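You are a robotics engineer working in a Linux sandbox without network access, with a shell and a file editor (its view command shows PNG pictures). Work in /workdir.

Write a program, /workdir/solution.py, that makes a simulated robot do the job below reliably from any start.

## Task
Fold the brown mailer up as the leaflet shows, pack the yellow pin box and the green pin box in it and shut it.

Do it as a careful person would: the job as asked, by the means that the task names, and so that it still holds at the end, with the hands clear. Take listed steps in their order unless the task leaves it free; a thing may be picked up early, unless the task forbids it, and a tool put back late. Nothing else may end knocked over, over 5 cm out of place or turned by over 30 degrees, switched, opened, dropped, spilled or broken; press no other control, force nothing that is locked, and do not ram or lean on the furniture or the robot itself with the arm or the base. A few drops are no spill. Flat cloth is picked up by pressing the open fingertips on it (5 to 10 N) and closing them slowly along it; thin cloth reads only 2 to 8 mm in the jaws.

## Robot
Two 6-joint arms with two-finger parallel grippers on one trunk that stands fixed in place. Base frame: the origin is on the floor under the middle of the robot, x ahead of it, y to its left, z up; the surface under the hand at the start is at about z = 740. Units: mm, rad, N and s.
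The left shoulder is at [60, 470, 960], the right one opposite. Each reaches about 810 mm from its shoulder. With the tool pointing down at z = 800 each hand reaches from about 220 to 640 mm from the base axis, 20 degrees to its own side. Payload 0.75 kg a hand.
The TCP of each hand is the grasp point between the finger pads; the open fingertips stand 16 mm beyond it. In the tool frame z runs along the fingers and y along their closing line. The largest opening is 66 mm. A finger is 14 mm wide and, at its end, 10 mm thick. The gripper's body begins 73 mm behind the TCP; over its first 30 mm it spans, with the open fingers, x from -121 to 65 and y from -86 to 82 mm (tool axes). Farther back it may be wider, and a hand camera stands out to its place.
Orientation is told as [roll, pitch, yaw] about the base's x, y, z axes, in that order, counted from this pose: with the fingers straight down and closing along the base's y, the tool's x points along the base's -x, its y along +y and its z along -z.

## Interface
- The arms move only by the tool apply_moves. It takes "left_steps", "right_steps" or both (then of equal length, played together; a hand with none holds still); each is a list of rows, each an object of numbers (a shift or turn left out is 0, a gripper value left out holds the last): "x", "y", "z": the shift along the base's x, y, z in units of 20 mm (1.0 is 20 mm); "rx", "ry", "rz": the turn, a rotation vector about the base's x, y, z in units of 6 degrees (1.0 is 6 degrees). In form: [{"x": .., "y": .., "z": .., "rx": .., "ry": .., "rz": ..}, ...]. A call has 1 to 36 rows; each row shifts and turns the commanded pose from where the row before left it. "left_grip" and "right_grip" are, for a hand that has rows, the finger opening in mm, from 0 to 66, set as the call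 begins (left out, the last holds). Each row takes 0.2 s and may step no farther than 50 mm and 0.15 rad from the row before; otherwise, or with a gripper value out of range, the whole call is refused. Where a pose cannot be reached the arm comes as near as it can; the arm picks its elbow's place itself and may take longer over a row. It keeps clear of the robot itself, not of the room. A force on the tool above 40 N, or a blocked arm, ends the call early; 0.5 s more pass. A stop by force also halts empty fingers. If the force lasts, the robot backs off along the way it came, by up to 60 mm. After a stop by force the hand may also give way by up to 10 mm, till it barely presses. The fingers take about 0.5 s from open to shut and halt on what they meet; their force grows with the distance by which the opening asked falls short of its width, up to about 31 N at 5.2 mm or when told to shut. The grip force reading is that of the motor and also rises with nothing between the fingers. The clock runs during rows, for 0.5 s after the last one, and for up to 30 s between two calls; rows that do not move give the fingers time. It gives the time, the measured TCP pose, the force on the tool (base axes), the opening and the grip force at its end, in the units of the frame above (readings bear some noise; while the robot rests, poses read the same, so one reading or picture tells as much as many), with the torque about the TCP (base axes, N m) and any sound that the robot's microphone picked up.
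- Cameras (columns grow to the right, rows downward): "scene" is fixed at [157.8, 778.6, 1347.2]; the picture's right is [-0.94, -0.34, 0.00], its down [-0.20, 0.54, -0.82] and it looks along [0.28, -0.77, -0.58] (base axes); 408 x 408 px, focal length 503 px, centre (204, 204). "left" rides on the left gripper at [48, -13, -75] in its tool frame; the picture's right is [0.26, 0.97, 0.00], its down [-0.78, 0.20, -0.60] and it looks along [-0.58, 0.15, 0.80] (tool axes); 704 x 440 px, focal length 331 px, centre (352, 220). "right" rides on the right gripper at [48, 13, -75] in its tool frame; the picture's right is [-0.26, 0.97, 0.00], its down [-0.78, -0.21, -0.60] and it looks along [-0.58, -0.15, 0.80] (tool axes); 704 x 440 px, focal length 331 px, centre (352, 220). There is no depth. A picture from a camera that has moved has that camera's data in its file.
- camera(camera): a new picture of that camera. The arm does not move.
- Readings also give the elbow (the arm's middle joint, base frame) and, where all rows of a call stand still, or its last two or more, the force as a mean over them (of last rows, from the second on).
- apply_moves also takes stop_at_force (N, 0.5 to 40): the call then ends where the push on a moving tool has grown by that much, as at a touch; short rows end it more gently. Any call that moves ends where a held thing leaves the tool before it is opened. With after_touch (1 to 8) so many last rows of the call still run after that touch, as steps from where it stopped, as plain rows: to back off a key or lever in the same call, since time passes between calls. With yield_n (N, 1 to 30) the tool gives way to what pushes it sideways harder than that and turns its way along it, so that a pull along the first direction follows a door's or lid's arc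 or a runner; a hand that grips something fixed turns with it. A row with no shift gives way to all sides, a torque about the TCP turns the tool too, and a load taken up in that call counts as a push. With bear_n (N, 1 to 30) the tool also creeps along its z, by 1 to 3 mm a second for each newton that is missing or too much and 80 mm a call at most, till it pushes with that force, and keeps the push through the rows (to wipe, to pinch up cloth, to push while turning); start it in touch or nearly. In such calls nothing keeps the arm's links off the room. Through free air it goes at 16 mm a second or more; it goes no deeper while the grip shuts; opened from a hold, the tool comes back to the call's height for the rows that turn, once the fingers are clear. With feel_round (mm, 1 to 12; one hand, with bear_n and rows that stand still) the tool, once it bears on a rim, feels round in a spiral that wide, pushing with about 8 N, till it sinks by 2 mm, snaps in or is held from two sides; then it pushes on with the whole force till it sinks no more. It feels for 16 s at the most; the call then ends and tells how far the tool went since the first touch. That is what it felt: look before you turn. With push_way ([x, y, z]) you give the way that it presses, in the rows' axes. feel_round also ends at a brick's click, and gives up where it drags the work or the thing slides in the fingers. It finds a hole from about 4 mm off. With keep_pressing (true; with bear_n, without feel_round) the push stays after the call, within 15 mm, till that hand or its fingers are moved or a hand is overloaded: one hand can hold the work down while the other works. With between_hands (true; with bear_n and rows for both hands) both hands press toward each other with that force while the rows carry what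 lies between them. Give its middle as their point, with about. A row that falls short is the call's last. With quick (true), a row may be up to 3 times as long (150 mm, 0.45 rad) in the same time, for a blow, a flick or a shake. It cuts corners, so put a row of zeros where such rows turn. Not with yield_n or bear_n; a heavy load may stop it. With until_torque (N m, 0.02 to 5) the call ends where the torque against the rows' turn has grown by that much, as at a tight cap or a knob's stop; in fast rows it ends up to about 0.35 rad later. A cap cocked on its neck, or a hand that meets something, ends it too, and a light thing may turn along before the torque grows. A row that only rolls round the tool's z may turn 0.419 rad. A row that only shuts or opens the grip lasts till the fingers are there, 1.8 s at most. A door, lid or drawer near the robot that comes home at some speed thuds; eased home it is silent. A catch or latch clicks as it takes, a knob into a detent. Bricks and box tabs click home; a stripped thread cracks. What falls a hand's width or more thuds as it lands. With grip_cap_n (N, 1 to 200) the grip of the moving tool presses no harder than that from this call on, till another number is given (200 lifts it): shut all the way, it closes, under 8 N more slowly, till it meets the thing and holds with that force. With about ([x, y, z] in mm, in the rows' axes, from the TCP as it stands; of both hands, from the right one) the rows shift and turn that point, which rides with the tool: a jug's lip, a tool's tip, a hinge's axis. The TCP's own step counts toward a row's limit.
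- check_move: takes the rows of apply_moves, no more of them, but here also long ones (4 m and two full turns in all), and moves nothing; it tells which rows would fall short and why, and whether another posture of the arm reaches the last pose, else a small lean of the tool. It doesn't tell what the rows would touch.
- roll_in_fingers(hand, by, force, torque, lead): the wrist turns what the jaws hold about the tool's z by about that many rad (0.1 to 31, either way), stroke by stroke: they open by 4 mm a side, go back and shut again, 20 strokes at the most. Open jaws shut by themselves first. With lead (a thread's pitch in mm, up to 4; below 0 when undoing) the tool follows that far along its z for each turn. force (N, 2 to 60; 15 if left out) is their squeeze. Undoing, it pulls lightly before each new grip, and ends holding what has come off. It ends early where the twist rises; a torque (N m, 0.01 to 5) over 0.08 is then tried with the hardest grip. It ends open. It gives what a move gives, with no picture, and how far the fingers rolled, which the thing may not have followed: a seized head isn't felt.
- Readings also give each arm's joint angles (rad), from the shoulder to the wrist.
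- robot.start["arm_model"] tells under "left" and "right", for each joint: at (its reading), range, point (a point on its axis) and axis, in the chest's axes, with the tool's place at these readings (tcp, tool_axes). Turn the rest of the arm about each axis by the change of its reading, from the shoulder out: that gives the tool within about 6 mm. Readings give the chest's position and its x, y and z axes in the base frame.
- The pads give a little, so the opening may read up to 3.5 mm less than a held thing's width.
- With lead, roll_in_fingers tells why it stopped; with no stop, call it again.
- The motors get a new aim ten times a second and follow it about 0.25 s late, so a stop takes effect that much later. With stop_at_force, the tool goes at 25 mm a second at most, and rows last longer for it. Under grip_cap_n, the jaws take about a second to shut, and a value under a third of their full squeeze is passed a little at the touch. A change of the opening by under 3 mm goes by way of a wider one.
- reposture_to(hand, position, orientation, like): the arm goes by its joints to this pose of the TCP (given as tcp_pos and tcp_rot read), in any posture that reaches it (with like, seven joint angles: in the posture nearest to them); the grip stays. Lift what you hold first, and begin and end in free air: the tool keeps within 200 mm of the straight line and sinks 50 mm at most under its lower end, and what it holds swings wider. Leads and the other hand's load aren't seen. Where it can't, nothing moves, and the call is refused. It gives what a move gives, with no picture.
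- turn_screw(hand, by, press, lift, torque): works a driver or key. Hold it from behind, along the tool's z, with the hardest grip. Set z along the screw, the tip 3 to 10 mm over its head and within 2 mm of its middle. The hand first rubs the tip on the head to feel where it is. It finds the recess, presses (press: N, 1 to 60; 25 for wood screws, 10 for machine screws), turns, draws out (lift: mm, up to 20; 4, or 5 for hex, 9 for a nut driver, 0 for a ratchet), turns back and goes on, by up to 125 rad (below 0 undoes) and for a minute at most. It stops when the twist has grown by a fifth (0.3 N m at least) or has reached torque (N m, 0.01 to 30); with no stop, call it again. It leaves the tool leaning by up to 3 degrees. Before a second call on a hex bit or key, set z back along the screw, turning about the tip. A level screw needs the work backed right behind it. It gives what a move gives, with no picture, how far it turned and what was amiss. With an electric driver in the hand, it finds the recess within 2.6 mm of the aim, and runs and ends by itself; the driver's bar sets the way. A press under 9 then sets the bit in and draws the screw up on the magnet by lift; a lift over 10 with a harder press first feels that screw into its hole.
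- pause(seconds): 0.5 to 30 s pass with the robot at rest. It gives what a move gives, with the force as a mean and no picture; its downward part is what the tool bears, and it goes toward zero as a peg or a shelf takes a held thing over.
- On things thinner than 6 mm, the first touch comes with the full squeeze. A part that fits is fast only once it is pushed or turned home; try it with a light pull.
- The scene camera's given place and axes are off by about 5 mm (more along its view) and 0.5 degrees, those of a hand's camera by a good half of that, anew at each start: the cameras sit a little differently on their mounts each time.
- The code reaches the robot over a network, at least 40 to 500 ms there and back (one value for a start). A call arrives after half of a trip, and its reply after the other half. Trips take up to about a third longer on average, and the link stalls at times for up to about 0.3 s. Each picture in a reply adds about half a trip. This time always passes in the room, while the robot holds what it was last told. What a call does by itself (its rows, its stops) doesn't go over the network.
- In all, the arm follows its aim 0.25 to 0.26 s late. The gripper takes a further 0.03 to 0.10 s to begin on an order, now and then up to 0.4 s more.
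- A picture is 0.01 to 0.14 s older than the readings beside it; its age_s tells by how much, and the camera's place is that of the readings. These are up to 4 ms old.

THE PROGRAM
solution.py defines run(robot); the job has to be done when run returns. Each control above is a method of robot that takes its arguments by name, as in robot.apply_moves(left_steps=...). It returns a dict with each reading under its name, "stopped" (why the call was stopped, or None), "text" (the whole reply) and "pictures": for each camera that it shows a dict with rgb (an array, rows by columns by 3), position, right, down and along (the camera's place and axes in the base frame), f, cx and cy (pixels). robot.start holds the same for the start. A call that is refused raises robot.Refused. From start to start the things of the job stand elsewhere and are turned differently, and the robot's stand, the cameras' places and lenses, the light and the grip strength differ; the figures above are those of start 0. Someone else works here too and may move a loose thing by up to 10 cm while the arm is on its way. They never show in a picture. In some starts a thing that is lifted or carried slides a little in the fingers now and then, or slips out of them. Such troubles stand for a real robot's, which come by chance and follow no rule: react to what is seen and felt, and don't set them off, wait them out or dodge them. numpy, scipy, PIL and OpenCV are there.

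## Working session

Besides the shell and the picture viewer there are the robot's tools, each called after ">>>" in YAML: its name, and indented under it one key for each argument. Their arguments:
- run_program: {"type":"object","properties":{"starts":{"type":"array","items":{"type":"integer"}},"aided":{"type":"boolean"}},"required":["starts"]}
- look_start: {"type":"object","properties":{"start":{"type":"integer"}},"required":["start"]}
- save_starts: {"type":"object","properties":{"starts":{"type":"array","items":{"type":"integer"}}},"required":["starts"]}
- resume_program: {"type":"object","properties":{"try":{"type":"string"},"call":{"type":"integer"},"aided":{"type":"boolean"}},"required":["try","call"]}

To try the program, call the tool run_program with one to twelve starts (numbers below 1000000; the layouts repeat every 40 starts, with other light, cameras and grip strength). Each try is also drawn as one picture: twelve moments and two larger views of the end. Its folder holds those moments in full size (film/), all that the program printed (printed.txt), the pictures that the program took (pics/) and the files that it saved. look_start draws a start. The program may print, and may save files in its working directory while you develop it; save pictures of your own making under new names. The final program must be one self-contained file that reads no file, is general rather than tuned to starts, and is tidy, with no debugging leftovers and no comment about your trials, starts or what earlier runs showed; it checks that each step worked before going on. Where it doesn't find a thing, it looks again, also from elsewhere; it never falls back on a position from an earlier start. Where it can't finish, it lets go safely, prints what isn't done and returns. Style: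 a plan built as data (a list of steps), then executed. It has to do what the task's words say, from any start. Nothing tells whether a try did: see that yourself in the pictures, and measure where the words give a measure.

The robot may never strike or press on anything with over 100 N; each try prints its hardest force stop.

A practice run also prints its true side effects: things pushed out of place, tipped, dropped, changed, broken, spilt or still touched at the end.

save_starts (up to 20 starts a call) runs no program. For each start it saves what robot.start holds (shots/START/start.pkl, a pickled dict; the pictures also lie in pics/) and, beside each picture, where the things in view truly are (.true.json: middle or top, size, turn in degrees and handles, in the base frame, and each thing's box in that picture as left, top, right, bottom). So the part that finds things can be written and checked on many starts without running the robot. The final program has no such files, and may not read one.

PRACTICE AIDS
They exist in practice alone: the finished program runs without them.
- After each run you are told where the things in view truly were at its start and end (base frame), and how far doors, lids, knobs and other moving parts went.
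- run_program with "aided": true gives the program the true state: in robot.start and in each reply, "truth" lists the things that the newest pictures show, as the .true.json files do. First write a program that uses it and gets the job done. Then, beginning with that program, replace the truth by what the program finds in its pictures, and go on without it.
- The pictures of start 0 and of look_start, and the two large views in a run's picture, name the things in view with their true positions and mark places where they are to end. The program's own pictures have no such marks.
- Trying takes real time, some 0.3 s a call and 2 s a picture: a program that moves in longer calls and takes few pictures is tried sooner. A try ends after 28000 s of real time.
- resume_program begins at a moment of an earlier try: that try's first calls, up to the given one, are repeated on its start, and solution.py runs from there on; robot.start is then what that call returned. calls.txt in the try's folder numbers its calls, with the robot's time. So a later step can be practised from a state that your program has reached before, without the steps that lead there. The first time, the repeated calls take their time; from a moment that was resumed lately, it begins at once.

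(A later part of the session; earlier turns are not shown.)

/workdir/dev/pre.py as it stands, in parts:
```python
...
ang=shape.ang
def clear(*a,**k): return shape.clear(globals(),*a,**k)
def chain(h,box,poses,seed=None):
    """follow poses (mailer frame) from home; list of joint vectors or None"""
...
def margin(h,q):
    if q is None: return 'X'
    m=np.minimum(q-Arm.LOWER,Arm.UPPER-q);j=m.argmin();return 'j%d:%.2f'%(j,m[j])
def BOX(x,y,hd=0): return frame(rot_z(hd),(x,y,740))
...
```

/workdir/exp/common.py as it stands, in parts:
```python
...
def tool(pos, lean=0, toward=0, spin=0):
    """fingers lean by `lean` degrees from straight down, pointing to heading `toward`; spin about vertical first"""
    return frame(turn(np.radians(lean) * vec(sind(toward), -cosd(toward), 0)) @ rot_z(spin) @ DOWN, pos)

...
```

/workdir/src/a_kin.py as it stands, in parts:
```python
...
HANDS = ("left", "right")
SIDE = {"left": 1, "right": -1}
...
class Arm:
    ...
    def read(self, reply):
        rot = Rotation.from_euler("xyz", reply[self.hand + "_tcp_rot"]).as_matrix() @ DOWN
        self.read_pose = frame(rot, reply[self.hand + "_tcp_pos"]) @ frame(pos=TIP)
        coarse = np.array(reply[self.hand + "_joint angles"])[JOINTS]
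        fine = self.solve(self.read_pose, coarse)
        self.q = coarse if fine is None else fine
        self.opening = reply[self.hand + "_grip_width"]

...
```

```bash
cd /workdir && cat dev/harness.py dev/build.py dev/dry.py dev/pre.py dev/shape.py dev/last.sh exp/e7.py exp/e10.py exp/e11.py
```

```text
# ================================================================== development harness
import pickle, base64, sys, time
np.set_printoptions(precision=1, suppress=True, linewidth=200)
LOG = open("log.txt", "w")
def log(*a):
    print(*a, file=LOG, flush=True)

class Spy:
    def __init__(self, robot, n=0):
        self.r, self.n, self.start, self.Refused = robot, n, robot.start, robot.Refused
        self.truth = {t["name"]: t for t in robot.start.get("truth", [])}
        self.fresh = set(self.truth)
        self.last = robot.start
    def __getattr__(self, name):
        f = getattr(self.r, name)
        def call(**kw):
            self.n += 1
            r = f(**kw)
            self.last = {**self.last, **r}
            new = {t["name"]: t for t in r.get("truth", [])}
            self.truth.update(new); self.fresh = set(new)
            return r
        return call

SHORT = {"front wall": "F", "back wall": "B", "lid": "L", "tuck flap": "T", "left front ear": "lfe", "right front ear": "rfe",
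         "left back ear": "lbe", "right back ear": "rbe", "left outer wall": "lo", "left wall top": "lt", "left inner wall": "li",
         "right outer wall": "ro", "right wall top": "rt", "right inner wall": "ri", "left lid wing": "lw", "right lid wing": "rw"}
def angles(spy, every=False):
    out = []
    for k, s in SHORT.items():
        n = "brown mailer " + k
        if n in spy.truth and (every or abs(spy.truth[n]["now"]) > 1):
            out.append("%s%s=%.0f" % ("" if n in spy.fresh else "?", s, spy.truth[n]["now"]))
    m = spy.truth.get("brown mailer")
    if m: out.append("%sM=%s/%s/%s" % ("" if "brown mailer" in spy.fresh else "?", fmt(m["centre"]), int(m["yaw"]), m["tilt"]))
    return " ".join(out)

def true_blank(truth):
    m = truth["brown mailer"]
    return frame(rot_z((m["yaw"] + 90 + 90) % 180 - 90), [m["centre"][0], m["centre"][1], 740])

def checkpoint(name, job):
    spy = job.hands.robot
    job.hands.robot = None
    reply, job.hands.reply = job.hands.reply, None
    state = dict(job.__dict__); state["hands"] = dict(job.hands.__dict__)
    state["hands"]["arms"] = {h: a.__dict__ for h, a in job.hands.arms.items()}
    state = {k: v for k, v in state.items() if k not in ("views", "sightings")}
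    pickle.dump((spy.n, state, spy.truth), open("ck_%s.pkl" % name, "wb"))
    job.hands.robot, job.hands.reply = spy, reply
    log("== checkpoint", name, "call", spy.n, "time", spy.last["time"])

def restore(robot, cls):
    n, state, truth = pickle.loads(base64.b64decode(RESUME))
    job = cls.__new__(cls); job.__dict__.update(state)
    job.hands = Hands.__new__(Hands); job.hands.__dict__.update(state["hands"])
    job.hands.arms = {}
    for h, d in state["hands"]["arms"].items():
        job.hands.arms[h] = Arm.__new__(Arm); job.hands.arms[h].push = np.zeros(3); job.hands.arms[h].__dict__.update(d)
    job.hands.robot = Spy(robot, n); job.hands.reply = robot.start
    truth.update(job.hands.robot.truth); job.hands.robot.truth = truth
    return job

def fmt(v, d=0):
    return "(" + ",".join("%.*f" % (d, x + 0.) for x in v).replace("-0,", "0,") + ")"

def show(job, tag="", hands=HANDS):
    H = job.hands; inv = inverse(job.box); s = ""
    for h, a in H.arms.items():
        if h in hands: s += " %s%s e%s F%s w%.0f" % (h[0].upper(), fmt((inv @ a.pose)[:3, 3]), fmt(inv[:3, :3] @ (a.pose[:3, 3] - a.goal_pose[:3, 3])), fmt(inv[:3, :3] @ H.robot.last[h + "_force"]), a.opening)
    log("#%d %s%s | %s" % (H.robot.n, tag, s, angles(H.robot)))

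SERVO = []
_read = Arm.read
def read(self, reply):
    _read(self, reply)
    if hasattr(self, "servo"):
        SERVO.append(dict(hand=self.hand, q=self.q.copy(), goal=self.goal.copy(), aim=self.aim.copy(), slip=self.slip.copy(), servo=self.servo.copy(), push=self.push.copy(),
                          wrench=np.r_[reply[self.hand + "_force"], reply[self.hand + "_ft_torque"]], time=reply["time"], stopped=reply.get("stopped")))
        pickle.dump(SERVO, open("servo.pkl", "wb"))
Arm.read = read
# build.py exp/file.py [runs/NNN/ck_x.pkl]
import sys,glob,base64,pickle
src=''.join(open(f).read() for f in sorted(glob.glob('src/*.py')))
if len(sys.argv)>1:
    src+=open('dev/harness.py').read()
    src+='\nRESUME=%r\n'%(base64.b64encode(open(sys.argv[2],'rb').read()).decode() if len(sys.argv)>2 else None)
    if len(sys.argv)>2: print('resume at call',pickle.load(open(sys.argv[2],'rb'))[0])
    src+=open('exp/common.py').read()+open(sys.argv[1]).read()
compile(src,'solution.py','exec')
open('solution.py','w').write(src)
# dry run of solution.py on an ideal robot: dry.py START
import sys,pickle,os,numpy as np,runpy,traceback
from scipy.spatial.transform import Rotation as Rot
os.makedirs('/tmp/dry',exist_ok=True);st=pickle.load(open(f'/workdir/shots/{sys.argv[1]}/start.pkl','rb'))
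import json
st['truth']=[t for c in('scene','left','right') for t in json.load(open(f'/workdir/shots/{sys.argv[1]}/pics/000_{c}.true.json'))['things']]
os.chdir('/tmp/dry');G=runpy.run_path('/workdir/solution.py');G=G['run'].__globals__
cur={}
orig=G['Arm'].rows_for
def rows_for(self,path):
    cur[self.hand]=(self,path);return orig(self,path)
G['Arm'].rows_for=rows_for
G['Arm'].learn=lambda s,b:None
sys.path.insert(0,'/workdir/dev');import shape
from scipy.spatial import cKDTree
NOW={};W={}
def cloud(a,q,w):
    T,J,pts=a.forward(q+a.offset);B=G['apply'](T,shape.body(a.hand));F=G['apply'](T,shape.fingers(w))
    ring=np.array([[np.cos(t),np.sin(t)] for t in np.arange(0,6.28,.5)]);ax=G["unit"](pts[3]-pts[4]);u=np.cross(ax,[0,0,1]);u/=np.linalg.norm(u);v=np.cross(ax,u)
    A=np.vstack([pts[4]+ax*s+32*ring@np.array([u,v]) for s in range(0,280,12)])
    return F,np.vstack([B,A])
def check(n,k,last):
    worst={}
    for i in range(max(len(cur[h][1]) for h in('left','right') if h+'_steps' in k)):
        for h in('left','right'):
            if h+'_steps' in k: NOW[h]=cloud(cur[h][0],cur[h][1][i],k.get(h+'_grip',last[h+'_grip_width']))
        for h in NOW:
            P=np.vstack(NOW[h])
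            for name,d in(('shelf',np.maximum(P[:,0]-188,np.maximum(P[:,2]-838,792-P[:,2])).min()),('table',NOW[h][1][:,2].min()-740-5)):
                worst[h+' '+name]=min(worst.get(h+' '+name,99),d)
        job=G.get('JOB')
        if job is not None and hasattr(job,'angles'):
            for h in NOW:
                if h+'_steps' in k:
                    P=G['apply'](G['inverse'](job.box),np.vstack(NOW[h]))
                    for kk,nn in shape.LONG.items():
                        if G['panel_pose'](nn,job.angles)[2,2]<.99 or G['panel_pose'](nn,job.angles)[2,3]>9:
                            worst[h[0]+':'+kk]=min(worst.get(h[0]+':'+kk,99),shape.panel_dist(G,P,nn,job.angles).min()-3)
        if len(NOW)==2: worst['hands']=min(worst.get('hands',99),cKDTree(np.vstack(NOW['left'])).query(np.vstack(NOW['right']),distance_upper_bound=40)[0].min()-12)
    bad={k:round(v) for k,v in worst.items() if v<0}
    if bad:
        f=[x for x in traceback.extract_stack() if x.filename.endswith('solution.py')];key=[(x.line[:70]) for x in f if x.name not in('move','play','_send','call','grip')][-1];W.setdefault(key,{}).update({k:min(v,W.get(key,{}).get(k,0)) for k,v in bad.items()})
class R:
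    class Refused(Exception):pass
    start=st;last={k:v for k,v in st.items() if k!='pictures'};rows=0
    def apply_moves(s,**k):
        r=dict(s.last);check(0,k,r)
        for h in('left','right'):
            if h+'_steps' in k:
                a,p=cur[h];T=a.forward(p[-1])[0]@G['frame'](pos=-G['TIP']);n=len(p);assert 0<n<=36
                r[h+'_tcp_pos']=list(T[:3,3]);r[h+'_tcp_rot']=list(Rot.from_matrix(T[:3,:3]@G['DOWN']).as_euler('xyz'))
                r[h+'_joint angles']=list(np.insert(p[-1],2,0));r[h+'_grip_width']=k.get(h+'_grip',r[h+'_grip_width'])
        r['time']+=.2*n+.7;r['text']='';s.last=r;return r
    def camera(s,camera): return {'pictures':st['pictures']}
    def pause(s,seconds): return s.last
if G.get('RESUME'):
    import base64
    state=pickle.loads(base64.b64decode(G['RESUME']))[1]
    for h,d in state['hands']['arms'].items():
        T=d['read_pose']@G['frame'](pos=-G['TIP'])
        R.last[h+'_tcp_pos']=list(T[:3,3]);R.last[h+'_tcp_rot']=list(Rot.from_matrix(T[:3,:3]@G['DOWN']).as_euler('xyz'));R.last[h+'_joint angles']=list(np.insert(d['q'],2,0));R.last[h+'_grip_width']=d['opening']
r=R()
try: G['run'](r);print('dry ok, time',round(r.last['time']))
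except BaseException: print(traceback.format_exc()[-900:]);os.system('tail -2 log.txt')
for k,v in W.items(): print('WARN',v,k)
import sys,pickle,glob
sys.path.insert(0,'dev');import shape
exec(''.join(open(f).read() for f in sorted(glob.glob('src/*.py'))));exec(open('exp/common.py').read().split('class Job')[0])
np.set_printoptions(precision=2,suppress=True,linewidth=200)
st=pickle.load(open('shots/38/start.pkl','rb'));A={h:Arm(st,h) for h in HANDS}
ang=shape.ang
def clear(*a,**k): return shape.clear(globals(),*a,**k)
def chain(h,box,poses,seed=None):
    """follow poses (mailer frame) from home; list of joint vectors or None"""
    a=A[h];q=a.home.copy() if seed is None else seed;last=a.forward(q)[0];out=[]
    for T in poses:
        g=gap(last,box@T);n=int(max(np.linalg.norm(g[:3])/30,np.linalg.norm(g[3:])/.12))+1;r=q
        for s in np.arange(1,n+1)/n:
            r2=a.solve(moved(last,g*s),r)
            if r2 is None or abs(r2-r).max()>.7: r=None;break
            r=r2
        out.append(r)
        if r is not None: q,last=r,box@T
    return out
def margin(h,q):
    if q is None: return 'X'
    m=np.minimum(q-Arm.LOWER,Arm.UPPER-q);j=m.argmin();return 'j%d:%.2f'%(j,m[j])
def BOX(x,y,hd=0): return frame(rot_z(hd),(x,y,740))
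PAD=np.array([[x,y,0] for x in(-7,7) for y in(-9.5,9.5)])
def touch(name,angles,spot,R,off=0,side=-1):
    T=panel_pose(name,angles);n=-side*T[:3,2];c=PAD@R.T;k=(c@n).argmax()
    return frame(R,apply(T,(*spot,1.5+side*(1.5+off)))-c[k])
def mind(h,T,w,angles,names):
    P=np.vstack([apply(T,shape.fingers(w)),apply(T,shape.body(h))]);G=globals()
    return {k:shape.panel_dist(G,P,shape.LONG[k],angles).min() for k in names}
def tablegap(h,T): return apply(T,shape.body(h))[:,2].min()
# gripper surface points in the fingertip frame (dev only)
import numpy as np
def boxpts(x0,x1,y0,y1,s0,s1,d=6):
    g=np.stack(np.meshgrid(*[np.linspace(a,b,max(2,int(abs(b-a)/d)+1)) for a,b in((x0,x1),(y0,y1),(-s0,-s1))],indexing='ij'),-1)
    m=np.zeros(g.shape[:3],bool);m[[0,-1]]=1;m[:,[0,-1]]=1;m[:,:,[0,-1]]=1
    return g[m]
def fingers(w):
    P=[]
    for s in np.r_[0:20:2,20:90:4]:
        x0=np.interp(s,[0,70,75,89],[-5,-34,-25,-25]);x1=np.interp(s,[0,50,66,75,89],[5,14,27,18,18])
        y0=min(.138*s,8);y1=np.interp(s,[0,22,50,68,89],[1.7,12.5,22,26,26])
        for g in(1,-1): P.append(boxpts(x0,x1,g*(w/2+y0),g*(w/2+y1),s,s,4))
    return np.vstack([np.vstack(P)+[3,0,1]]+[boxpts(-7,7,g*w/2,g*(w/2+9),0,30,3) for g in(1,-1)])
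def body(hand):
    g=-1 if hand=='left' else 1
    return np.vstack([boxpts(-36,22,-86,86,89,120),boxpts(-38,14,-30,30,120,150),boxpts(-122,-65,-27,27,108,155),boxpts(-65,-35,-10,10,128,150),boxpts(20,62,g*13-13,g*13+13,85,110),boxpts(-35,35,-35,35,150,240,10)])+[3,0,1]
def panel_dist(G,P,name,angles):
    q=G['apply'](G['inverse'](G['panel_pose'](name,angles)),P);c=G['PANELS'][name];e=np.roll(c,-1,0)-c
    n=np.c_[-e[:,1],e[:,0]]/np.linalg.norm(e,axis=1)[:,None]
    if ((c.mean(0)-c)*n).sum(1)[0]>0: n=-n
    d=((q[:,None,:2]-c)*n).sum(2).max(1);dz=abs(q[:,2]-1.5)-1.5
    return np.where((d<0)&(dz<0),np.maximum(d,dz),np.hypot(np.maximum(d,0),np.maximum(dz,0)))
LONG={"F":"front wall","B":"back wall","L":"lid","T":"tuck flap"}
for h in('left','right'):
    for k,n in dict(fe='front ear',be='back ear',o='outer wall',t='wall top',i='inner wall',w='lid wing').items(): LONG[h[0]+k]=h+' '+n
def ang(**k): return {LONG[a]:v for a,v in k.items()}
def clear(G,h,T,w,angles,lim=6,skip=()):
    """T in mailer frame; returns panels nearer than lim: name:(fingers, body)"""
    F=G['apply'](T,fingers(w));B=G['apply'](T,body(h));out={}
    for k,n in list(LONG.items())+[('base','base')]:
        if k in skip: continue
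        a,b=panel_dist(G,F,n,angles).min(),panel_dist(G,B,n,angles).min()
        if a<lim: out[k]=round(a)
        if b<lim: out[k+'^']=round(b)
    if min(F[:,2].min()+2,B[:,2].min()-8)<0: out['table']=(round(F[:,2].min()),round(B[:,2].min()))
    return out
R=$(ls -d runs/* | tail -1); cat $R/log.txt
[ -n "$1" ] && python dev/sheet.py dev/s.png ${2:-3} $1 1 $(ls $R/pics/*.png | grep -v 000_ | tail -${3:-12})
def main(robot):
    job, H = begin(robot)
    H.look("left"); show(job); watch(job, "left", (4, 8)); retruth(job)
    def behind(a, off=0, y=-76):
        lean, toward = np.interp(a, (64, 110, 155), (61, 58, 50)), np.interp(a, (64, 110, 155), (121, 121, 112))
        r = np.interp(a, (50, 120, 155), (50, 45, 45))
        return job.box @ touch("back wall", {"back wall": a}, (51.5 + r, y), rot(lean, toward, toward), off)
    a0 = now(job, "back wall") if not DRY else 75
    H.move({"right": behind(a0, 14, -160)}, grips={"right": 0}); H.move({"right": behind(a0, 8)}, step=10)
    F = lambda a, k=1: k * .058 * a * job.box[:3, :3] @ vec(-sind(a), 0, cosd(a))
    for part in ((a0, 95, 110, 125, 135),):
        H.move({"right": [behind(a) for a in part]}, step=6, push={"right": F(part[-1])}); show(job, "a%d" % part[-1])
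    push = insist(job, "right", behind(135), F(135), tol=3)
    H.look("left"); H.look("scene")
    leave(job, "left"); H.look("left"); show(job)
    H.move({"right": [behind(a) for a in (150, 162)]}, step=4, push={"right": push}); show(job, "162")
    insist(job, "right", behind(162), push)
    watch(job, "left", (1, 6))
    H.move({"right": [behind(a) for a in (130, 110, 90)] + [behind(80, 8), behind(80, 20, -160)]}, step=10, touching=HANDS); H.look("left"); show(job)
    watch(job, "left", (1, 2, 4, 8, 16))
    retruth(job); checkpoint("back", job)
def main(robot):
    job, H = begin(robot)
    retruth(job); up(job, "left", 30); press(job, "left", 17, 84, 4, 52, 24, z=25); retruth(job)
    H.move({"right": [job.box @ tool((-105, -170, 80), 0, 0, -45), job.box @ tool((-115, 25, 45), 0, 0, -90)]})
    pry(job, "right", (-106.3, 52), (1, 0), 54.8, spin=-90, force=9, top=44); retruth(job); checkpoint("pried", job)
    if now(job, "front wall") > 8: fold_front2(job, y=24, hold=(1, 6, 10, 15)); checkpoint("front", job)
def main(robot):
    job, H = begin(robot)
    retruth(job); h = "right"
    for pos, R in (((-140, -120, 0), rot(0, 0, 0)), ((-125, -60, 0), rot(20, 90, 0)), ((110, -180, 0), rot(30, 90, 0))):
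        P = lambda z: job.box @ frame(R, pos + z * UP)
        H.move({h: P(110)}, grips={h: 0}); H.move({h: P(14)}); H.move({h: P(0)}, step=3, push={h: -8 * UP}); T = H.arms[h].pose
        for F in ((0, 0, -15), (12, 0, -15), (-12, 0, -15), (0, 0, -15), (0, 8, -15), (0, -8, -15), (0, 0, -5)):
            H.move({h: T}, push={h: F}, touching=[h]); show(job, str(F), [h])
        H.move({h: P(110)})
```

```bash
cd /workdir && cat src/c_vision.py; ls runs/043_start38 runs/043_start38/*/ | head -80; tail -30 runs/043_start38/log.txt
```

```text
# ------------------------------------------------------------------ pictures

class View:
    """One picture, with what is needed to project into it."""

    def __init__(self, picture, arm=None):
        self.rgb = np.asarray(picture["rgb"])
        self.focal = picture["f"]
        self.centre = vec(picture["cx"] - 0.5, picture["cy"] - 0.5)
        axes = np.stack([picture["right"], picture["down"], picture["along"]], 1)
        self.given = frame(orthonormal(axes), picture["position"])
        self.arm = arm
        if arm:
            self.q, self.opening = arm.q.copy(), arm.opening
            self.on_tool = inverse(arm.read_pose) @ self.given
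        smooth = cv2.GaussianBlur(self.rgb.astype(np.float32), (0, 0), 0.7)
        self.light = smooth.mean(2)
        self.warm = smooth[..., 0] - smooth[..., 2]

    @property
    def pose(self):
        """The camera's pose by the calibration as it stands."""
        if not self.arm:
            return self.given
        return self.arm.forward(self.q + self.arm.offset)[0] @ self.on_tool @ self.arm.mount

    def project(self, points):
        """Pixels of points given in the camera's frame."""
        return points[..., :2] / np.maximum(points[..., 2:], 1.0) * self.focal + self.centre

    def sample(self, image, pixels, outside=np.nan, order=1):
        return ndimage.map_coordinates(image, [pixels[..., 1], pixels[..., 0]], order=order, cval=outside)

    def own_fingers(self):
        """Mask of the pixels that the camera's own hand may cover."""
        mask = np.zeros(self.light.shape, np.uint8)
        to_camera = inverse(self.on_tool @ self.arm.mount)
        for side in (1, -1):
            pixels = self.project(apply(to_camera, finger_corners(side, self.opening, 58)))
            cv2.fillConvexPoly(mask, cv2.convexHull(np.clip(pixels, -5000, 5000).astype(np.int32)), 1)
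        return cv2.dilate(mask, np.ones((21, 21), np.uint8)).astype(np.float32)


def finger_corners(side, opening, length):
    """Corners of a finger's last stretch, a tapering wedge, in the fingertip frame."""
    return np.array([[x, side * (opening / 2 + y), 1 - s] for s in (0, length)
                     for x in (-2 - 0.42 * s, 8 + 0.18 * s) for y in (0.138 * s, 1.7 + 0.5 * s)])


def find_edges(view, image, points, along, outward, reach, blocked=None, least=1.5):
    """Look for a fall of the image's value across model edges, given in the camera's frame.

    Returns which samples found one, the pixels found and the edges' normals in the picture.
    """
    pixels = view.project(points)
    tangent = view.project(points + 0.1 * along) - pixels
    normal = np.c_[-tangent[:, 1], tangent[:, 0]] / (np.linalg.norm(tangent, axis=1)[:, None] + 1e-9)
    normal *= np.sign(((view.project(points + 0.1 * outward) - pixels) * normal).sum(1))[:, None]
    span = np.arange(-reach - 2, reach + 2.01, 0.5)
    line = pixels[:, None] + normal[:, None] * span[None, :, None]
    fall = -ndimage.gaussian_filter1d(view.sample(image, line), 2, axis=1, order=1, mode="nearest", truncate=2.5)
    if blocked is not None:
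        fall[view.sample(blocked, line, 1, 0) > 0] = np.nan
    rows, middle = np.arange(len(points)), len(span) // 2
    best = np.nan_to_num(fall[:, 3:-3], nan=-1e9).argmax(1) + 3
    before, peak, after = fall[rows, best - 1], fall[rows, best], fall[rows, best + 1]
    seen = np.isfinite(fall[:, middle]) & (points[:, 2] > 15)
    found = seen & (peak > least) & (peak >= before) & (peak >= after)
    shift = span[best] + np.nan_to_num(0.25 * (before - after) / np.minimum(before - 2 * peak + after, -1e-6))
    return seen, found, pixels + normal * shift[:, None], normal


def edge_terms(view, points, targets, normal):
    """Pixel errors of edge points, and how they change with a small move of the camera in its own frame."""
    error = ((targets - view.project(points)) * normal).sum(1)
    depth = np.maximum(points[:, 2:], 1.0)
    pull = view.focal / depth * np.c_[normal, -(normal * points[:, :2]).sum(1, keepdims=True) / depth]
    return error, np.c_[-pull, np.cross(pull, points)]


def nudged(pose, step):
    return pose @ frame(turn(step[3:]), step[:3])


# ------------------------------------------------------------------ the flat blank

CARD = 3.0
# Left half of the blank's outline. The mailer's frame lies on the table under the middle of the base,
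# with x toward the lid and y to the left.
HALF_OUTLINE = np.array([
    (-106.3, 10), (-106.3, 89.8), (-104.3, 89.8), (-103, 112), (-88.3, 137.2), (-56, 137.2), (-53, 134), (-53, 93),
    (-51.5, 93), (-51.5, 148.2), (-48.9, 148.2), (-45.8, 208.1), (-8, 208.1), (-8, 210.5), (8, 210.5), (8, 208.1),
    (45.8, 208.1), (48.9, 148.2), (51.5, 148.2), (51.5, 93), (53, 93), (53, 134), (56, 137.2), (88.3, 137.2),
    (103, 112), (104.3, 89.8), (106.6, 89.8), (106.6, 82.7), (110, 82.7), (111.5, 89), (116.8, 100.7), (129, 112.9),
    (141.5, 122.1), (151.7, 128.1), (184.2, 128.1), (200.1, 82.8), (206, 82.8), (206, 77.5), (236, 77.6),
    (244.8, 75), (251.6, 69), (255.8, 60.4), (255.8, 0)])
OUTLINE = np.vstack([HALF_OUTLINE, (HALF_OUTLINE * [1, -1])[-2::-1]])


def outline_samples():
    """Points on the blank's free edges, with their outward normals."""
    points, normals = [], []
    for a, b in zip(OUTLINE, OUTLINE[1:]):
        length = np.linalg.norm(b - a)
        slit = 50 < abs(a[0]) < 54 and a[0] == b[0]
        if length > 6 and not slit:
            for s in np.arange(2, length - 1.9, 3):
                points.append(a + (b - a) * s / length)
                normals.append([(a[1] - b[1]) / length, (b[0] - a[0]) / length])
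    return np.array(points), np.array(normals)


def fit_blank(view, camera, reaches):
    """Refine the camera's pose in the mailer's frame on the flat blank's outline.

    Returns the pose, its information matrix, and how many of the edge samples in view agree with it.
    """
    flat, normals = outline_samples()
    zero = np.zeros(len(flat))
    blocked = view.own_fingers()
    for reach in reaches:
        facing = ((camera[:2, 3] - flat) * normals).sum(1) > 0
        model = np.c_[flat, np.where(facing, 0, CARD)]
        rot = camera[:3, :3]
        seen, found, targets, normal = find_edges(
            view, view.warm, apply(inverse(camera), model), np.c_[normals[:, 1], -normals[:, 0], zero] @ rot,
            np.c_[normals, zero] @ rot, reach, blocked)
        if found.sum() < 30:
            return camera, np.zeros((6, 6)), 0, seen.sum()
        scale = max(reach / 6, 0.5)
        damping = np.diag([1e-2] * 3 + [1e3] * 3) * (4 * scale ** 2 if reach > 8 else 0.01)
        for _ in range(4):
            error, jac = edge_terms(view, apply(inverse(camera), model[found]), targets[found], normal[found])
            weight = 1 / (1 + (error / scale) ** 2)
            info = jac.T @ (jac * weight[:, None])
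            camera = nudged(camera, np.linalg.solve(info + damping, jac.T @ (weight * error)))
    return camera, info / 9, int((abs(error) < 1.2).sum()), seen.sum()


def fit_fingers(views):
    """Where the hand camera is in the fingertip frame, from the fingers' outline: pose and information matrix."""
    view = views[0]
    light = np.minimum(np.max([v.light for v in views], 0), 110)
    points, along, outward = [], [], []
    for side in (1, -1):
        y = side * view.opening / 2
        for first, way, spots, out in (
                ((-2, y, 1), (1, 0, 0), np.arange(2, 8.1, 0.5), (0, 0, 1)),
                ((-2, y, 1), (-0.42, side * 0.138, -1), np.arange(2, 15), (-1, 0, 0)),
                ((8, y + side * 1.7, 1), (0.176, side * 0.54, -1), np.arange(2, 15), (1, 0, 0))):
            points += [np.add(first, np.multiply(way, s)) for s in spots]
            along += [way] * len(spots)
            outward += [out] * len(spots)
    points, along, outward = np.array(points), np.array(along, float), np.array(outward, float)
    camera = view.on_tool
    for reach in (22, 14, 8, 4, 3):
        rot = camera[:3, :3]
        _, found, targets, normal = find_edges(view, -light, apply(inverse(camera), points), along @ rot,
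                                               outward @ rot, reach)
        for _ in range(4):
            error, jac = edge_terms(view, apply(inverse(camera), points[found]), targets[found], normal[found])
            weight = 1 / (1 + (error / max(reach / 4, 0.7)) ** 2)
            info = jac.T @ (jac * weight[:, None])
            step = np.linalg.solve(info[:3, :3] + 0.01 * np.eye(3), (jac.T @ (weight * error))[:3])
            camera = nudged(camera, np.r_[step, 0, 0, 0])
    good = (abs(error) < 1.5).sum() > 0.7 * len(points)
    return camera, info / 30 * good


def calibrate(arms, blank, sightings, fingers):
    """Solve for both arms' joint offsets and camera mounts and the blank's pose; returns that pose.

    sightings: (view, camera pose in the mailer's frame, information); fingers: per hand, fit_fingers' result.
    """
    spread = np.r_[np.tile(np.r_[0.04, 0.004, 0.004, 0.07, 0.05, 0.07, 2.5, 2.5, 2.5, 0.006, 0.006, 0.006], 2),
                   100, 100, 3, 1]
    x = np.r_[np.zeros(24), 0, 0, 0, 0]
    for k, hand in enumerate(HANDS):
        x[12 * k:12 * k + 12] = np.r_[arms[hand].offset, gap(np.eye(4), arms[hand].mount)]
    floor = np.diag([0.4] * 3 + [0.0015] * 3) ** 2
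    for round_ in range(7):
        lhs, rhs = np.diag(spread ** -2), -x / spread ** 2
        place = moved(blank, np.r_[x[24:27], 0, 0, x[27]])
        for k, hand in enumerate(HANDS):
            arms[hand].offset = x[12 * k:12 * k + 6].copy()
            arms[hand].mount = nudged(np.eye(4), x[12 * k + 6:12 * k + 12])
        for view, camera, info in sightings:
            k = 12 * HANDS.index(view.arm.hand)
            pose, (tip, arm_jac, _) = view.pose, view.arm.forward(view.q + view.arm.offset)
            to_camera = np.kron(np.eye(2), pose[:3, :3].T)
            lever = np.eye(6)
            lever[:3, 3:] = -skew(pose[:3, 3] - tip[:3, 3])
            jac = np.zeros((6, 28))
            jac[:, k:k + 6], jac[:, k + 6:k + 12] = to_camera @ lever @ arm_jac, np.eye(6)
            jac[:, 24:] = -to_camera @ np.c_[np.eye(6)[:, :3], np.r_[np.cross(UP, pose[:3, 3] - place[:3, 3]), UP]]
            error = to_camera @ gap(pose, place @ camera)
            weight = np.linalg.inv(np.linalg.inv(info) + floor)
            if round_ > 2:
                weight /= 1 + error @ weight @ error / 30
            lhs, rhs = lhs + jac.T @ weight @ jac, rhs + jac.T @ weight @ error
        for hand, (view, camera, info) in fingers.items():
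            part = slice(12 * HANDS.index(hand) + 6, 12 * HANDS.index(hand) + 12)
            lhs[part, part] += info
            rhs[part] += info @ gap(np.eye(4), inverse(view.on_tool @ arms[hand].mount) @ camera)
        x += np.linalg.solve(lhs, rhs)
    return place
runs/043_start38:
calls.txt
ck_front.pkl
ck_pried.pkl
film
film.png
log.txt
pics
printed.txt
servo.pkl
solution.py

runs/043_start38/film/:
00_203s.png
01_218s.png
02_218s.png
03_230s.png
04_230s.png
05_242s.png
06_242s.png
07_262s.png
08_262s.png
09_278s.png
10_278s.png
11_282s.png

runs/043_start38/pics/:
162_left.json
162_left.png
164_left.json
164_left.png
167_left.json
167_left.png
170_left.json
170_left.png
172_left.json
172_left.png
#110 edge d-0.6 -0.6 floor 0.2 0.2 R(-116,51,0) e(-2,-1,0) F(-18,-30,11) w0 | B=78 lbe=-11 ?rbe=-11 ?rw=4 M=(404,-12,741)/-92/0
#111 pry R(-111,52,13) e(2,0,-3) F(0,18,-12) w0 | F=13 B=78 lbe=-11 ?rbe=-11 ?rw=4 M=(407,-12,742)/-91/0
#112 pry R(-99,50,35) e(1,-2,-3) F(-12,-12,3) w0 | F=39 B=78 lbe=-11 ?rbe=-11 ?rw=4 M=(410,-11,741)/-91/0
#113 pried R(-113,54,52) e(2,2,2) F(0,-2,-8) w0 | F=15 B=78 lbe=-11 rbe=-11 ?rw=4 M=(410,-11,741)/-91/0
== checkpoint pried call 113 time 228.7
#115 by R(-119,23,4) e(1,-1,2) F(-6,-12,5) w0 | F=15 B=78 lbe=-11 ?rbe=-11 ?rw=4 M=(410,-11,741)/-91/0
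#116 a15 L(12,80,8) e(4,0,-1) F(-4,3,22) w4 R(-114,23,4) e(-1,-1,1) F(-13,-23,4) w0 | F=16 B=78 lbe=-11 ?rbe=-11 ?rw=4 M=(411,-11,741)/-91/0
#117 a65 L(14,81,8) e(6,1,-1) F(-1,3,22) w4 R(-85,23,36) e(-2,-1,-2) F(-6,-4,-6) w0 | F=61 B=78 lbe=-11 ?rbe=-11 ?rw=4 M=(413,-10,742)/-90/0
#118 a95 L(14,81,8) e(6,1,-1) F(-2,3,23) w4 R(-58,23,40) e(0,-1,-2) F(-13,-22,4) w0 | F=95 B=78 lbe=-11 rbe=-11 ?rw=4 M=(413,-11,741)/-90/0
#119 a124 L(14,81,8) e(6,1,-1) F(-2,2,23) w4 R(-36,22,32) e(1,-2,-3) F(-4,-4,6) w0 | F=126 B=78 lbe=-11 rbe=-11 ?rw=4 M=(413,-11,741)/-90/0
#120 a148 L(14,82,8) e(6,2,-1) F(-2,3,22) w4 R(-27,24,24) e(-3,0,2) F(-7,-6,14) w0 | F=140 B=78 lfe=-12 rfe=-9 lbe=-11 rbe=-11 ?rw=4 M=(414,-10,741)/-90/0
#121 insist (11,12,-18) R(-23,24,21) e(-1,0,2) F(-16,-26,17) w0 | F=145 B=78 lfe=-25 rfe=-22 lbe=-11 rbe=-11 ?rw=4 M=(415,-10,741)/-89/0
#122 insist (11,13,-17) R(-22,25,20) e(0,1,1) F(-15,-21,15) w0 | F=147 B=78 lfe=-31 rfe=-28 lbe=-11 rbe=-11 ?rw=4 M=(416,-10,741)/-89/0
#124 t244 | F=148 B=78 lfe=-32 rfe=-31 lbe=-11 rbe=-11 ?rw=4 M=(416,-9,741)/-89/0
#126 t251 | F=148 B=78 lfe=-34 rfe=-35 lbe=-11 rbe=-11 ?rw=4 M=(417,-9,741)/-88/0
#128 t262 | F=150 B=78 lfe=-39 rfe=-40 lbe=-11 rbe=-11 ?rw=4 M=(418,-9,741)/-88/0
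#130 t278 | F=151 B=78 lfe=-44 rfe=-44 lbe=-11 rbe=-11 ?rw=4 M=(419,-8,741)/-88/0
#132  L(17,84,8) e(9,4,-1) F(1,4,22) w4 R(-77,27,70) e(-1,3,0) F(-1,-1,-9) w0 | F=90 B=78 lfe=-23 rfe=-23 lbe=-11 ?rbe=-11 rw=3 M=(419,-9,741)/-88/0
== checkpoint front call 132 time 281.6
```

View /workdir/runs/043_start38/film.png

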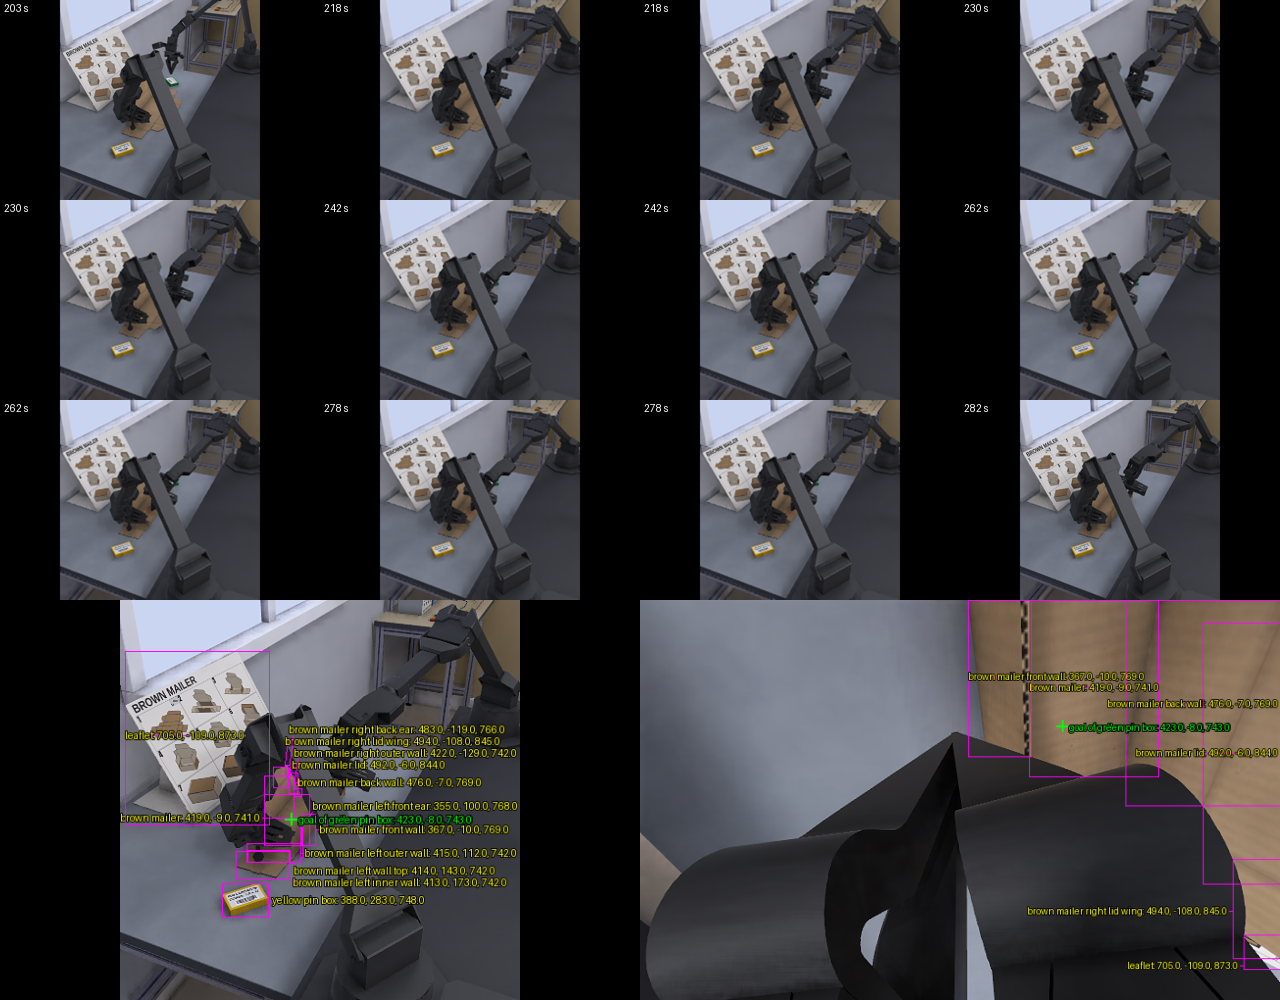

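```bash
cd /workdir && ls runs | head -50; ls pics shots/38 shots/38/pics; python -c "
import json
d=json.load(open('shots/38/pics/000_scene.true.json'))
for t in d['things']: print(t)
"
```

```text
002_start1
004_start0
005_start0
006_start11
006_start38
007_start38
008_start11
008_start38
009_start38
010_start38
011_start38
012_start38
013_start38
014_start38
015_start38
016_start38
017_start38
018_start38
019_start38
020_start38
021_start38
022_start38
023_start38
024_start38
025_start38
026_start38
027_start38
028_start38
029_start38
030_start38
031_start38
032_start38
033_start38
034_start38
035_start38
036_start38
037_start38
038_start38
039_start38
040_start38
041_start38
042_start38
043_start38
pics:

shots/38:
pics
start.pkl

shots/38/pics:
000_left.json
000_left.png
000_left.true.json
000_right.json
000_right.png
000_right.true.json
000_scene.json
000_scene.png
000_scene.true.json
{'name': 'brown mailer', 'centre': [343.0, 13.0, 741.0], 'size': [186.0, 103.0, 3.0], 'yaw': -92.0, 'tilt': 0, 'foot_top_z': [740.0, 743.0], 'box': [166, 209, 245, 266]}
{'name': 'yellow pin box', 'centre': [388.0, 283.0, 748.0], 'size': [75.0, 48.0, 16.0], 'yaw': -130.0, 'tilt': 0, 'foot_top_z': [740.0, 756.0], 'box': [104, 289, 151, 323]}
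{'name': 'brown mailer inside', 'top': [347.0, 12.0, 743.0], 'size': [142.0, 76.0], 'yaw': -92.0}
{'name': 'green pin box', 'centre': [416.0, -288.0, 748.0], 'size': [75.0, 48.0, 16.0], 'yaw': 139.0, 'tilt': 0, 'foot_top_z': [740.0, 756.0], 'box': [213, 157, 242, 177]}
{'name': 'brown mailer left outer wall', 'centre': [347.0, 133.0, 741.0], 'moves': 'turns', 'axis': [1.0, -0.03, 0.0], 'pivot': [346.0, 106.0, 741.0], 'now': -0.0, 'shut_open': [90.0, 0.0], 'box': [153, 253, 211, 283]}
{'name': 'brown mailer left wall top', 'centre': [348.0, 164.0, 741.0], 'moves': 'turns', 'axis': [1.0, -0.03, 0.0], 'pivot': [348.0, 161.0, 741.0], 'now': -0.0, 'shut_open': [90.0, 0.0], 'box': [153, 268, 198, 284]}
{'name': 'brown mailer left front ear', 'centre': [269.0, 127.0, 741.0], 'handles': [[273.0, 144.0, 741.0]], 'moves': 'turns', 'axis': [1.0, -0.03, 0.0], 'pivot': [266.0, 105.0, 741.0], 'now': -0.0, 'shut_open': [90.0, 0.0], 'box': [204, 265, 235, 284]}
{'name': 'brown mailer left inner wall', 'centre': [349.0, 194.0, 741.0], 'handles': [[349.0, 214.0, 741.0]], 'moves': 'turns', 'axis': [1.0, -0.03, 0.0], 'pivot': [348.0, 168.0, 741.0], 'now': -0.0, 'shut_open': [90.0, 0.0], 'box': [141, 270, 196, 300]}
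{'name': 'brown mailer left back ear', 'centre': [424.0, 123.0, 741.0], 'handles': [[421.0, 140.0, 741.0]], 'moves': 'turns', 'axis': [1.0, -0.03, 0.0], 'pivot': [426.0, 100.0, 741.0], 'now': 0.0, 'shut_open': [90.0, 0.0], 'box': [141, 245, 166, 264]}
{'name': 'brown mailer front wall', 'centre': [265.0, 15.0, 741.0], 'moves': 'turns', 'axis': [0.03, 1.0, 0.0], 'pivot': [292.0, 14.0, 741.0], 'now': 0.0, 'shut_open': [90.0, 0.0], 'box': [212, 220, 251, 273]}
{'name': 'brown mailer back wall', 'centre': [423.0, 10.0, 741.0], 'moves': 'turns', 'axis': [-0.03, -1.0, 0.0], 'pivot': [395.0, 11.0, 741.0], 'now': -0.0, 'shut_open': [90.0, 0.0], 'box': [145, 204, 203, 252]}
{'name': 'brown mailer left lid wing', 'centre': [503.0, 110.0, 741.0], 'handles': [[514.0, 128.0, 741.0]], 'moves': 'turns', 'axis': [1.0, -0.03, 0.0], 'pivot': [500.0, 90.0, 741.0], 'now': 0.0, 'shut_open': [90.0, 0.0], 'box': [105, 232, 146, 250]}
{'name': 'brown mailer right wall top', 'centre': [339.0, -139.0, 741.0], 'moves': 'turns', 'axis': [-1.0, 0.03, 0.0], 'pivot': [339.0, -136.0, 741.0], 'now': -0.0, 'shut_open': [90.0, 0.0], 'box': [216, 197, 249, 206]}
{'name': 'brown mailer right outer wall', 'centre': [340.0, -108.0, 741.0], 'moves': 'turns', 'axis': [-1.0, 0.03, 0.0], 'pivot': [341.0, -81.0, 741.0], 'now': -0.0, 'shut_open': [90.0, 0.0], 'box': [205, 198, 250, 220]}
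{'name': 'brown mailer right inner wall', 'centre': [338.0, -169.0, 741.0], 'handles': [[338.0, -189.0, 741.0]], 'moves': 'turns', 'axis': [-1.0, 0.03, 0.0], 'pivot': [339.0, -143.0, 741.0], 'now': -0.0, 'shut_open': [90.0, 0.0], 'box': [217, 187, 249, 205]}
{'name': 'brown mailer right back ear', 'centre': [418.0, -102.0, 741.0], 'handles': [[413.0, -119.0, 741.0]], 'moves': 'turns', 'axis': [-1.0, 0.03, 0.0], 'pivot': [421.0, -80.0, 741.0], 'now': 0.0, 'shut_open': [90.0, 0.0], 'box': [184, 197, 210, 209]}
```

```bash
cd /workdir && ls -la dev/*.png; ls start0 start0/pics; cat dev/sheet.py; cat dev/rect.py
```

```text
-rw-r--r-- 1 agent agent 2483575 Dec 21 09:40 dev/m.png
-rw-r--r-- 1 agent agent 2833160 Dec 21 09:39 dev/m0.png
-rw-r--r-- 1 agent agent 2900303 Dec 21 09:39 dev/m12.png
-rw-r--r-- 1 agent agent 2932595 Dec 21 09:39 dev/m24.png
-rw-r--r-- 1 agent agent  967633 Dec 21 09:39 dev/m36.png
-rw-r--r-- 1 agent agent  966505 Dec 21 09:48 dev/ortho.png
-rw-r--r-- 1 agent agent  715850 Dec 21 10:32 dev/s.png
-rw-r--r-- 1 agent agent 2019834 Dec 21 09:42 dev/s2.png
start0:
pics

start0/pics:
000_left.json
000_left.png
000_right.json
000_right.png
000_scene.json
000_scene.png
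import sys,glob,cv2,numpy as np,os
# sheet.py out cols scale rot files...
out,cols,sc,rot=sys.argv[1],int(sys.argv[2]),float(sys.argv[3]),int(sys.argv[4])
ims=[]
for f in sys.argv[5:]:
    im=cv2.imread(f)
    if rot and im.shape[1]==704: im=im[::-1,::-1].copy()
    im=cv2.resize(im,None,fx=sc,fy=sc,interpolation=cv2.INTER_AREA if sc<1 else cv2.INTER_CUBIC)
    cv2.putText(im,os.path.basename(f)[:-4],(5,18),0,0.55,(0,255,255),2)
    ims.append(im)
H=max(i.shape[0] for i in ims);W=max(i.shape[1] for i in ims)
rows=(len(ims)+cols-1)//cols
S=np.zeros((rows*H,cols*W,3),np.uint8)
for k,i in enumerate(ims): S[k//cols*H:k//cols*H+i.shape[0],k%cols*W:k%cols*W+i.shape[1]]=i
cv2.imwrite(out,S)
import pickle,numpy as np,cv2,sys
sys.path.insert(0,'dev')
from base import *
out=pickle.load(open('runs/005_start0/out.pkl','rb'))
c0=np.array([300,71,740.]);Rm=Rz(8.7)
def rect(p,z=3,s=2):
    xs=np.arange(280,-130,-1/s);ys=np.arange(230,-230,-1/s)
    Y,X=np.meshgrid(ys,xs)
    P=np.stack([X,Y,X*0+z],-1)@Rm.T+c0-p['position']
    w=P@p['along'];u=P@p['right']/w*p['f']+p['cx'];v=P@p['down']/w*p['f']+p['cy']
    im=cv2.remap(p['rgb'][:,:,::-1].copy(),u.astype('f4'),v.astype('f4'),cv2.INTER_CUBIC)
    for x in(-51.5,51.5,106.3,206.1): cv2.line(im,(0,int((280-x)*s)),(2000,int((280-x)*s)),(0,255,0),1)
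    for y in(93.2,148.2,155.2):
        for g in(1,-1): cv2.line(im,(int((230-g*y)*s),0),(int((230-g*y)*s),2000),(0,255,0),1)
    return im
ims=[rect(out[i][1]['pictures']['left']) for i in (8,9,11,12)]
cv2.imwrite('dev/s.png',cv2.resize(np.vstack([np.hstack(ims[:2]),np.hstack(ims[2:])]),None,fx=.8,fy=.8,interpolation=cv2.INTER_AREA))
```

View /workdir/runs/043_start38/pics/172_left.png

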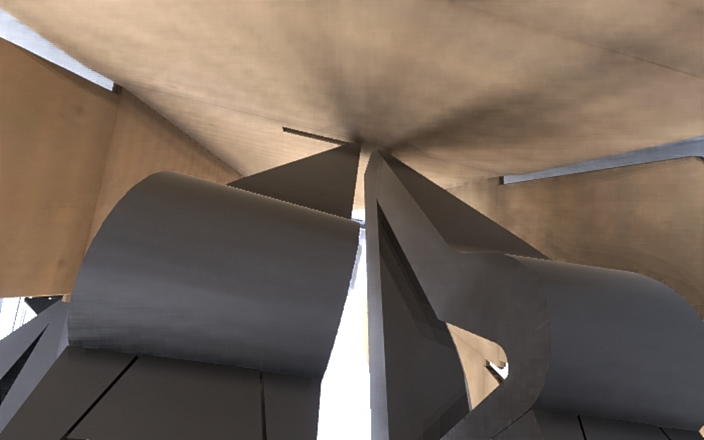

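```bash
cd /workdir && cat > /tmp/t1.py <<'E'
exec(open('dev/pre.py').read())
for bx in (BOX(419,-9,2),BOX(390,0,0)):
  for h in HANDS:
    g=SIDE[h]
    print(h,'holder',[margin(h,q) for q in chain(h,bx,[tool((-51.5,g*40,z),30,-90*g,-90*g) for z in (110,38)])], clear(h,tool((-51.5,g*40,38),30,-90*g,-90*g),30,ang(F=90,B=85,lfe=85,rfe=85,lbe=85,rbe=85),12))
    for e in(1,-1):
        P=[tool((e*x,g*y,30),64,-90*g,-90*g) for x,y in((110,170),(110,118),(55,110),(52,72))]
        print('  ear',e,[margin(h,q) for q in chain(h,bx,P)],clear(h,P[-1],44,ang(F=90,B=85),14),clear(h,P[1],44,ang(F=90,B=78,lfe=-23,rfe=-23,lbe=-15,rbe=-15),14))
    P=[tool((-15,g*215,60),20,-90*g,-90*g)]+[tool((-15,g*y,z),l,-90*g,-180*g) for y,z,l in((215,10,40),(170,50,35),(120,95,10),(80,80,0),(85,22,0))]
    Q=chain(h,bx,P);print('  side',[margin(h,q) for q in Q],Q[1],Q[-1],clear(h,P[-1],50,ang(F=90,B=90),14))
E
python /tmp/t1.py
```

```text
left holder ['j1:0.68', 'j1:0.54'] {}
  ear 1 ['j1:0.26', 'j1:0.22', 'j1:0.32', 'j1:0.29'] {'li^': 5, 'lw^': 9} {'lbe': 4}
  ear -1 ['X', 'X', 'j5:0.21', 'j5:0.27'] {'li^': 7} {'lfe': 5}
  side ['j1:0.78', 'j5:-0.92', 'j5:-0.45', 'j5:0.58', 'j1:0.45', 'j1:0.37'] [ 0.37  0.58  2.08  1.34  0.65 -3.92] [ 0.86  0.81  1.26 -0.    1.06 -2.25] {'L^': 3, 'lw^': 0}
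right holder ['j1:0.71', 'j1:0.56'] {}
  ear 1 ['j1:0.20', 'j1:0.17', 'j1:0.29', 'j1:0.27'] {'ri^': 5, 'rw^': 9} {'rbe': 4}
  ear -1 ['j5:0.03', 'j5:0.08', 'j5:0.26', 'j5:0.31'] {'ri^': 7} {'rfe': 5}
  side ['j1:0.76', 'j5:-0.89', 'j5:-0.50', 'j5:0.45', 'j1:0.48', 'j1:0.40'] [ 0.29  0.6   2.    1.19  0.73 -3.89] [ 0.83  0.78  1.33 -0.    1.03 -2.35] {'L^': 3, 'rw^': 0}
left holder ['j1:0.75', 'j1:0.60'] {}
  ear 1 ['j1:0.29', 'j1:0.26', 'j1:0.35', 'j1:0.33'] {'li^': 5, 'lw^': 9} {'lbe': 4}
  ear -1 ['X', 'X', 'j5:0.15', 'j5:0.21'] {'li^': 7} {'lfe': 5}
  side ['j1:0.83', 'j5:-1.00', 'j5:-0.54', 'j5:0.55', 'j1:0.53', 'j1:0.44'] [ 0.36  0.55  2.15  1.36  0.66 -4.  ] [ 0.89  0.74  1.41 -0.    0.99 -2.26] {'L^': 3, 'lw^': 0}
right holder ['j1:0.75', 'j1:0.60'] {}
  ear 1 ['j1:0.29', 'j1:0.26', 'j1:0.35', 'j1:0.33'] {'ri^': 5, 'rw^': 9} {'rbe': 4}
  ear -1 ['j5:-0.09', 'j5:-0.01', 'j5:0.15', 'j5:0.21'] {'ri^': 7} {'rfe': 5}
  side ['j1:0.83', 'j5:-1.00', 'j5:-0.54', 'j5:0.55', 'j1:0.53', 'j1:0.44'] [ 0.36  0.55  2.15  1.36  0.66 -4.  ] [ 0.89  0.74  1.41 -0.    0.99 -2.26] {'L^': 3, 'rw^': 0}
```

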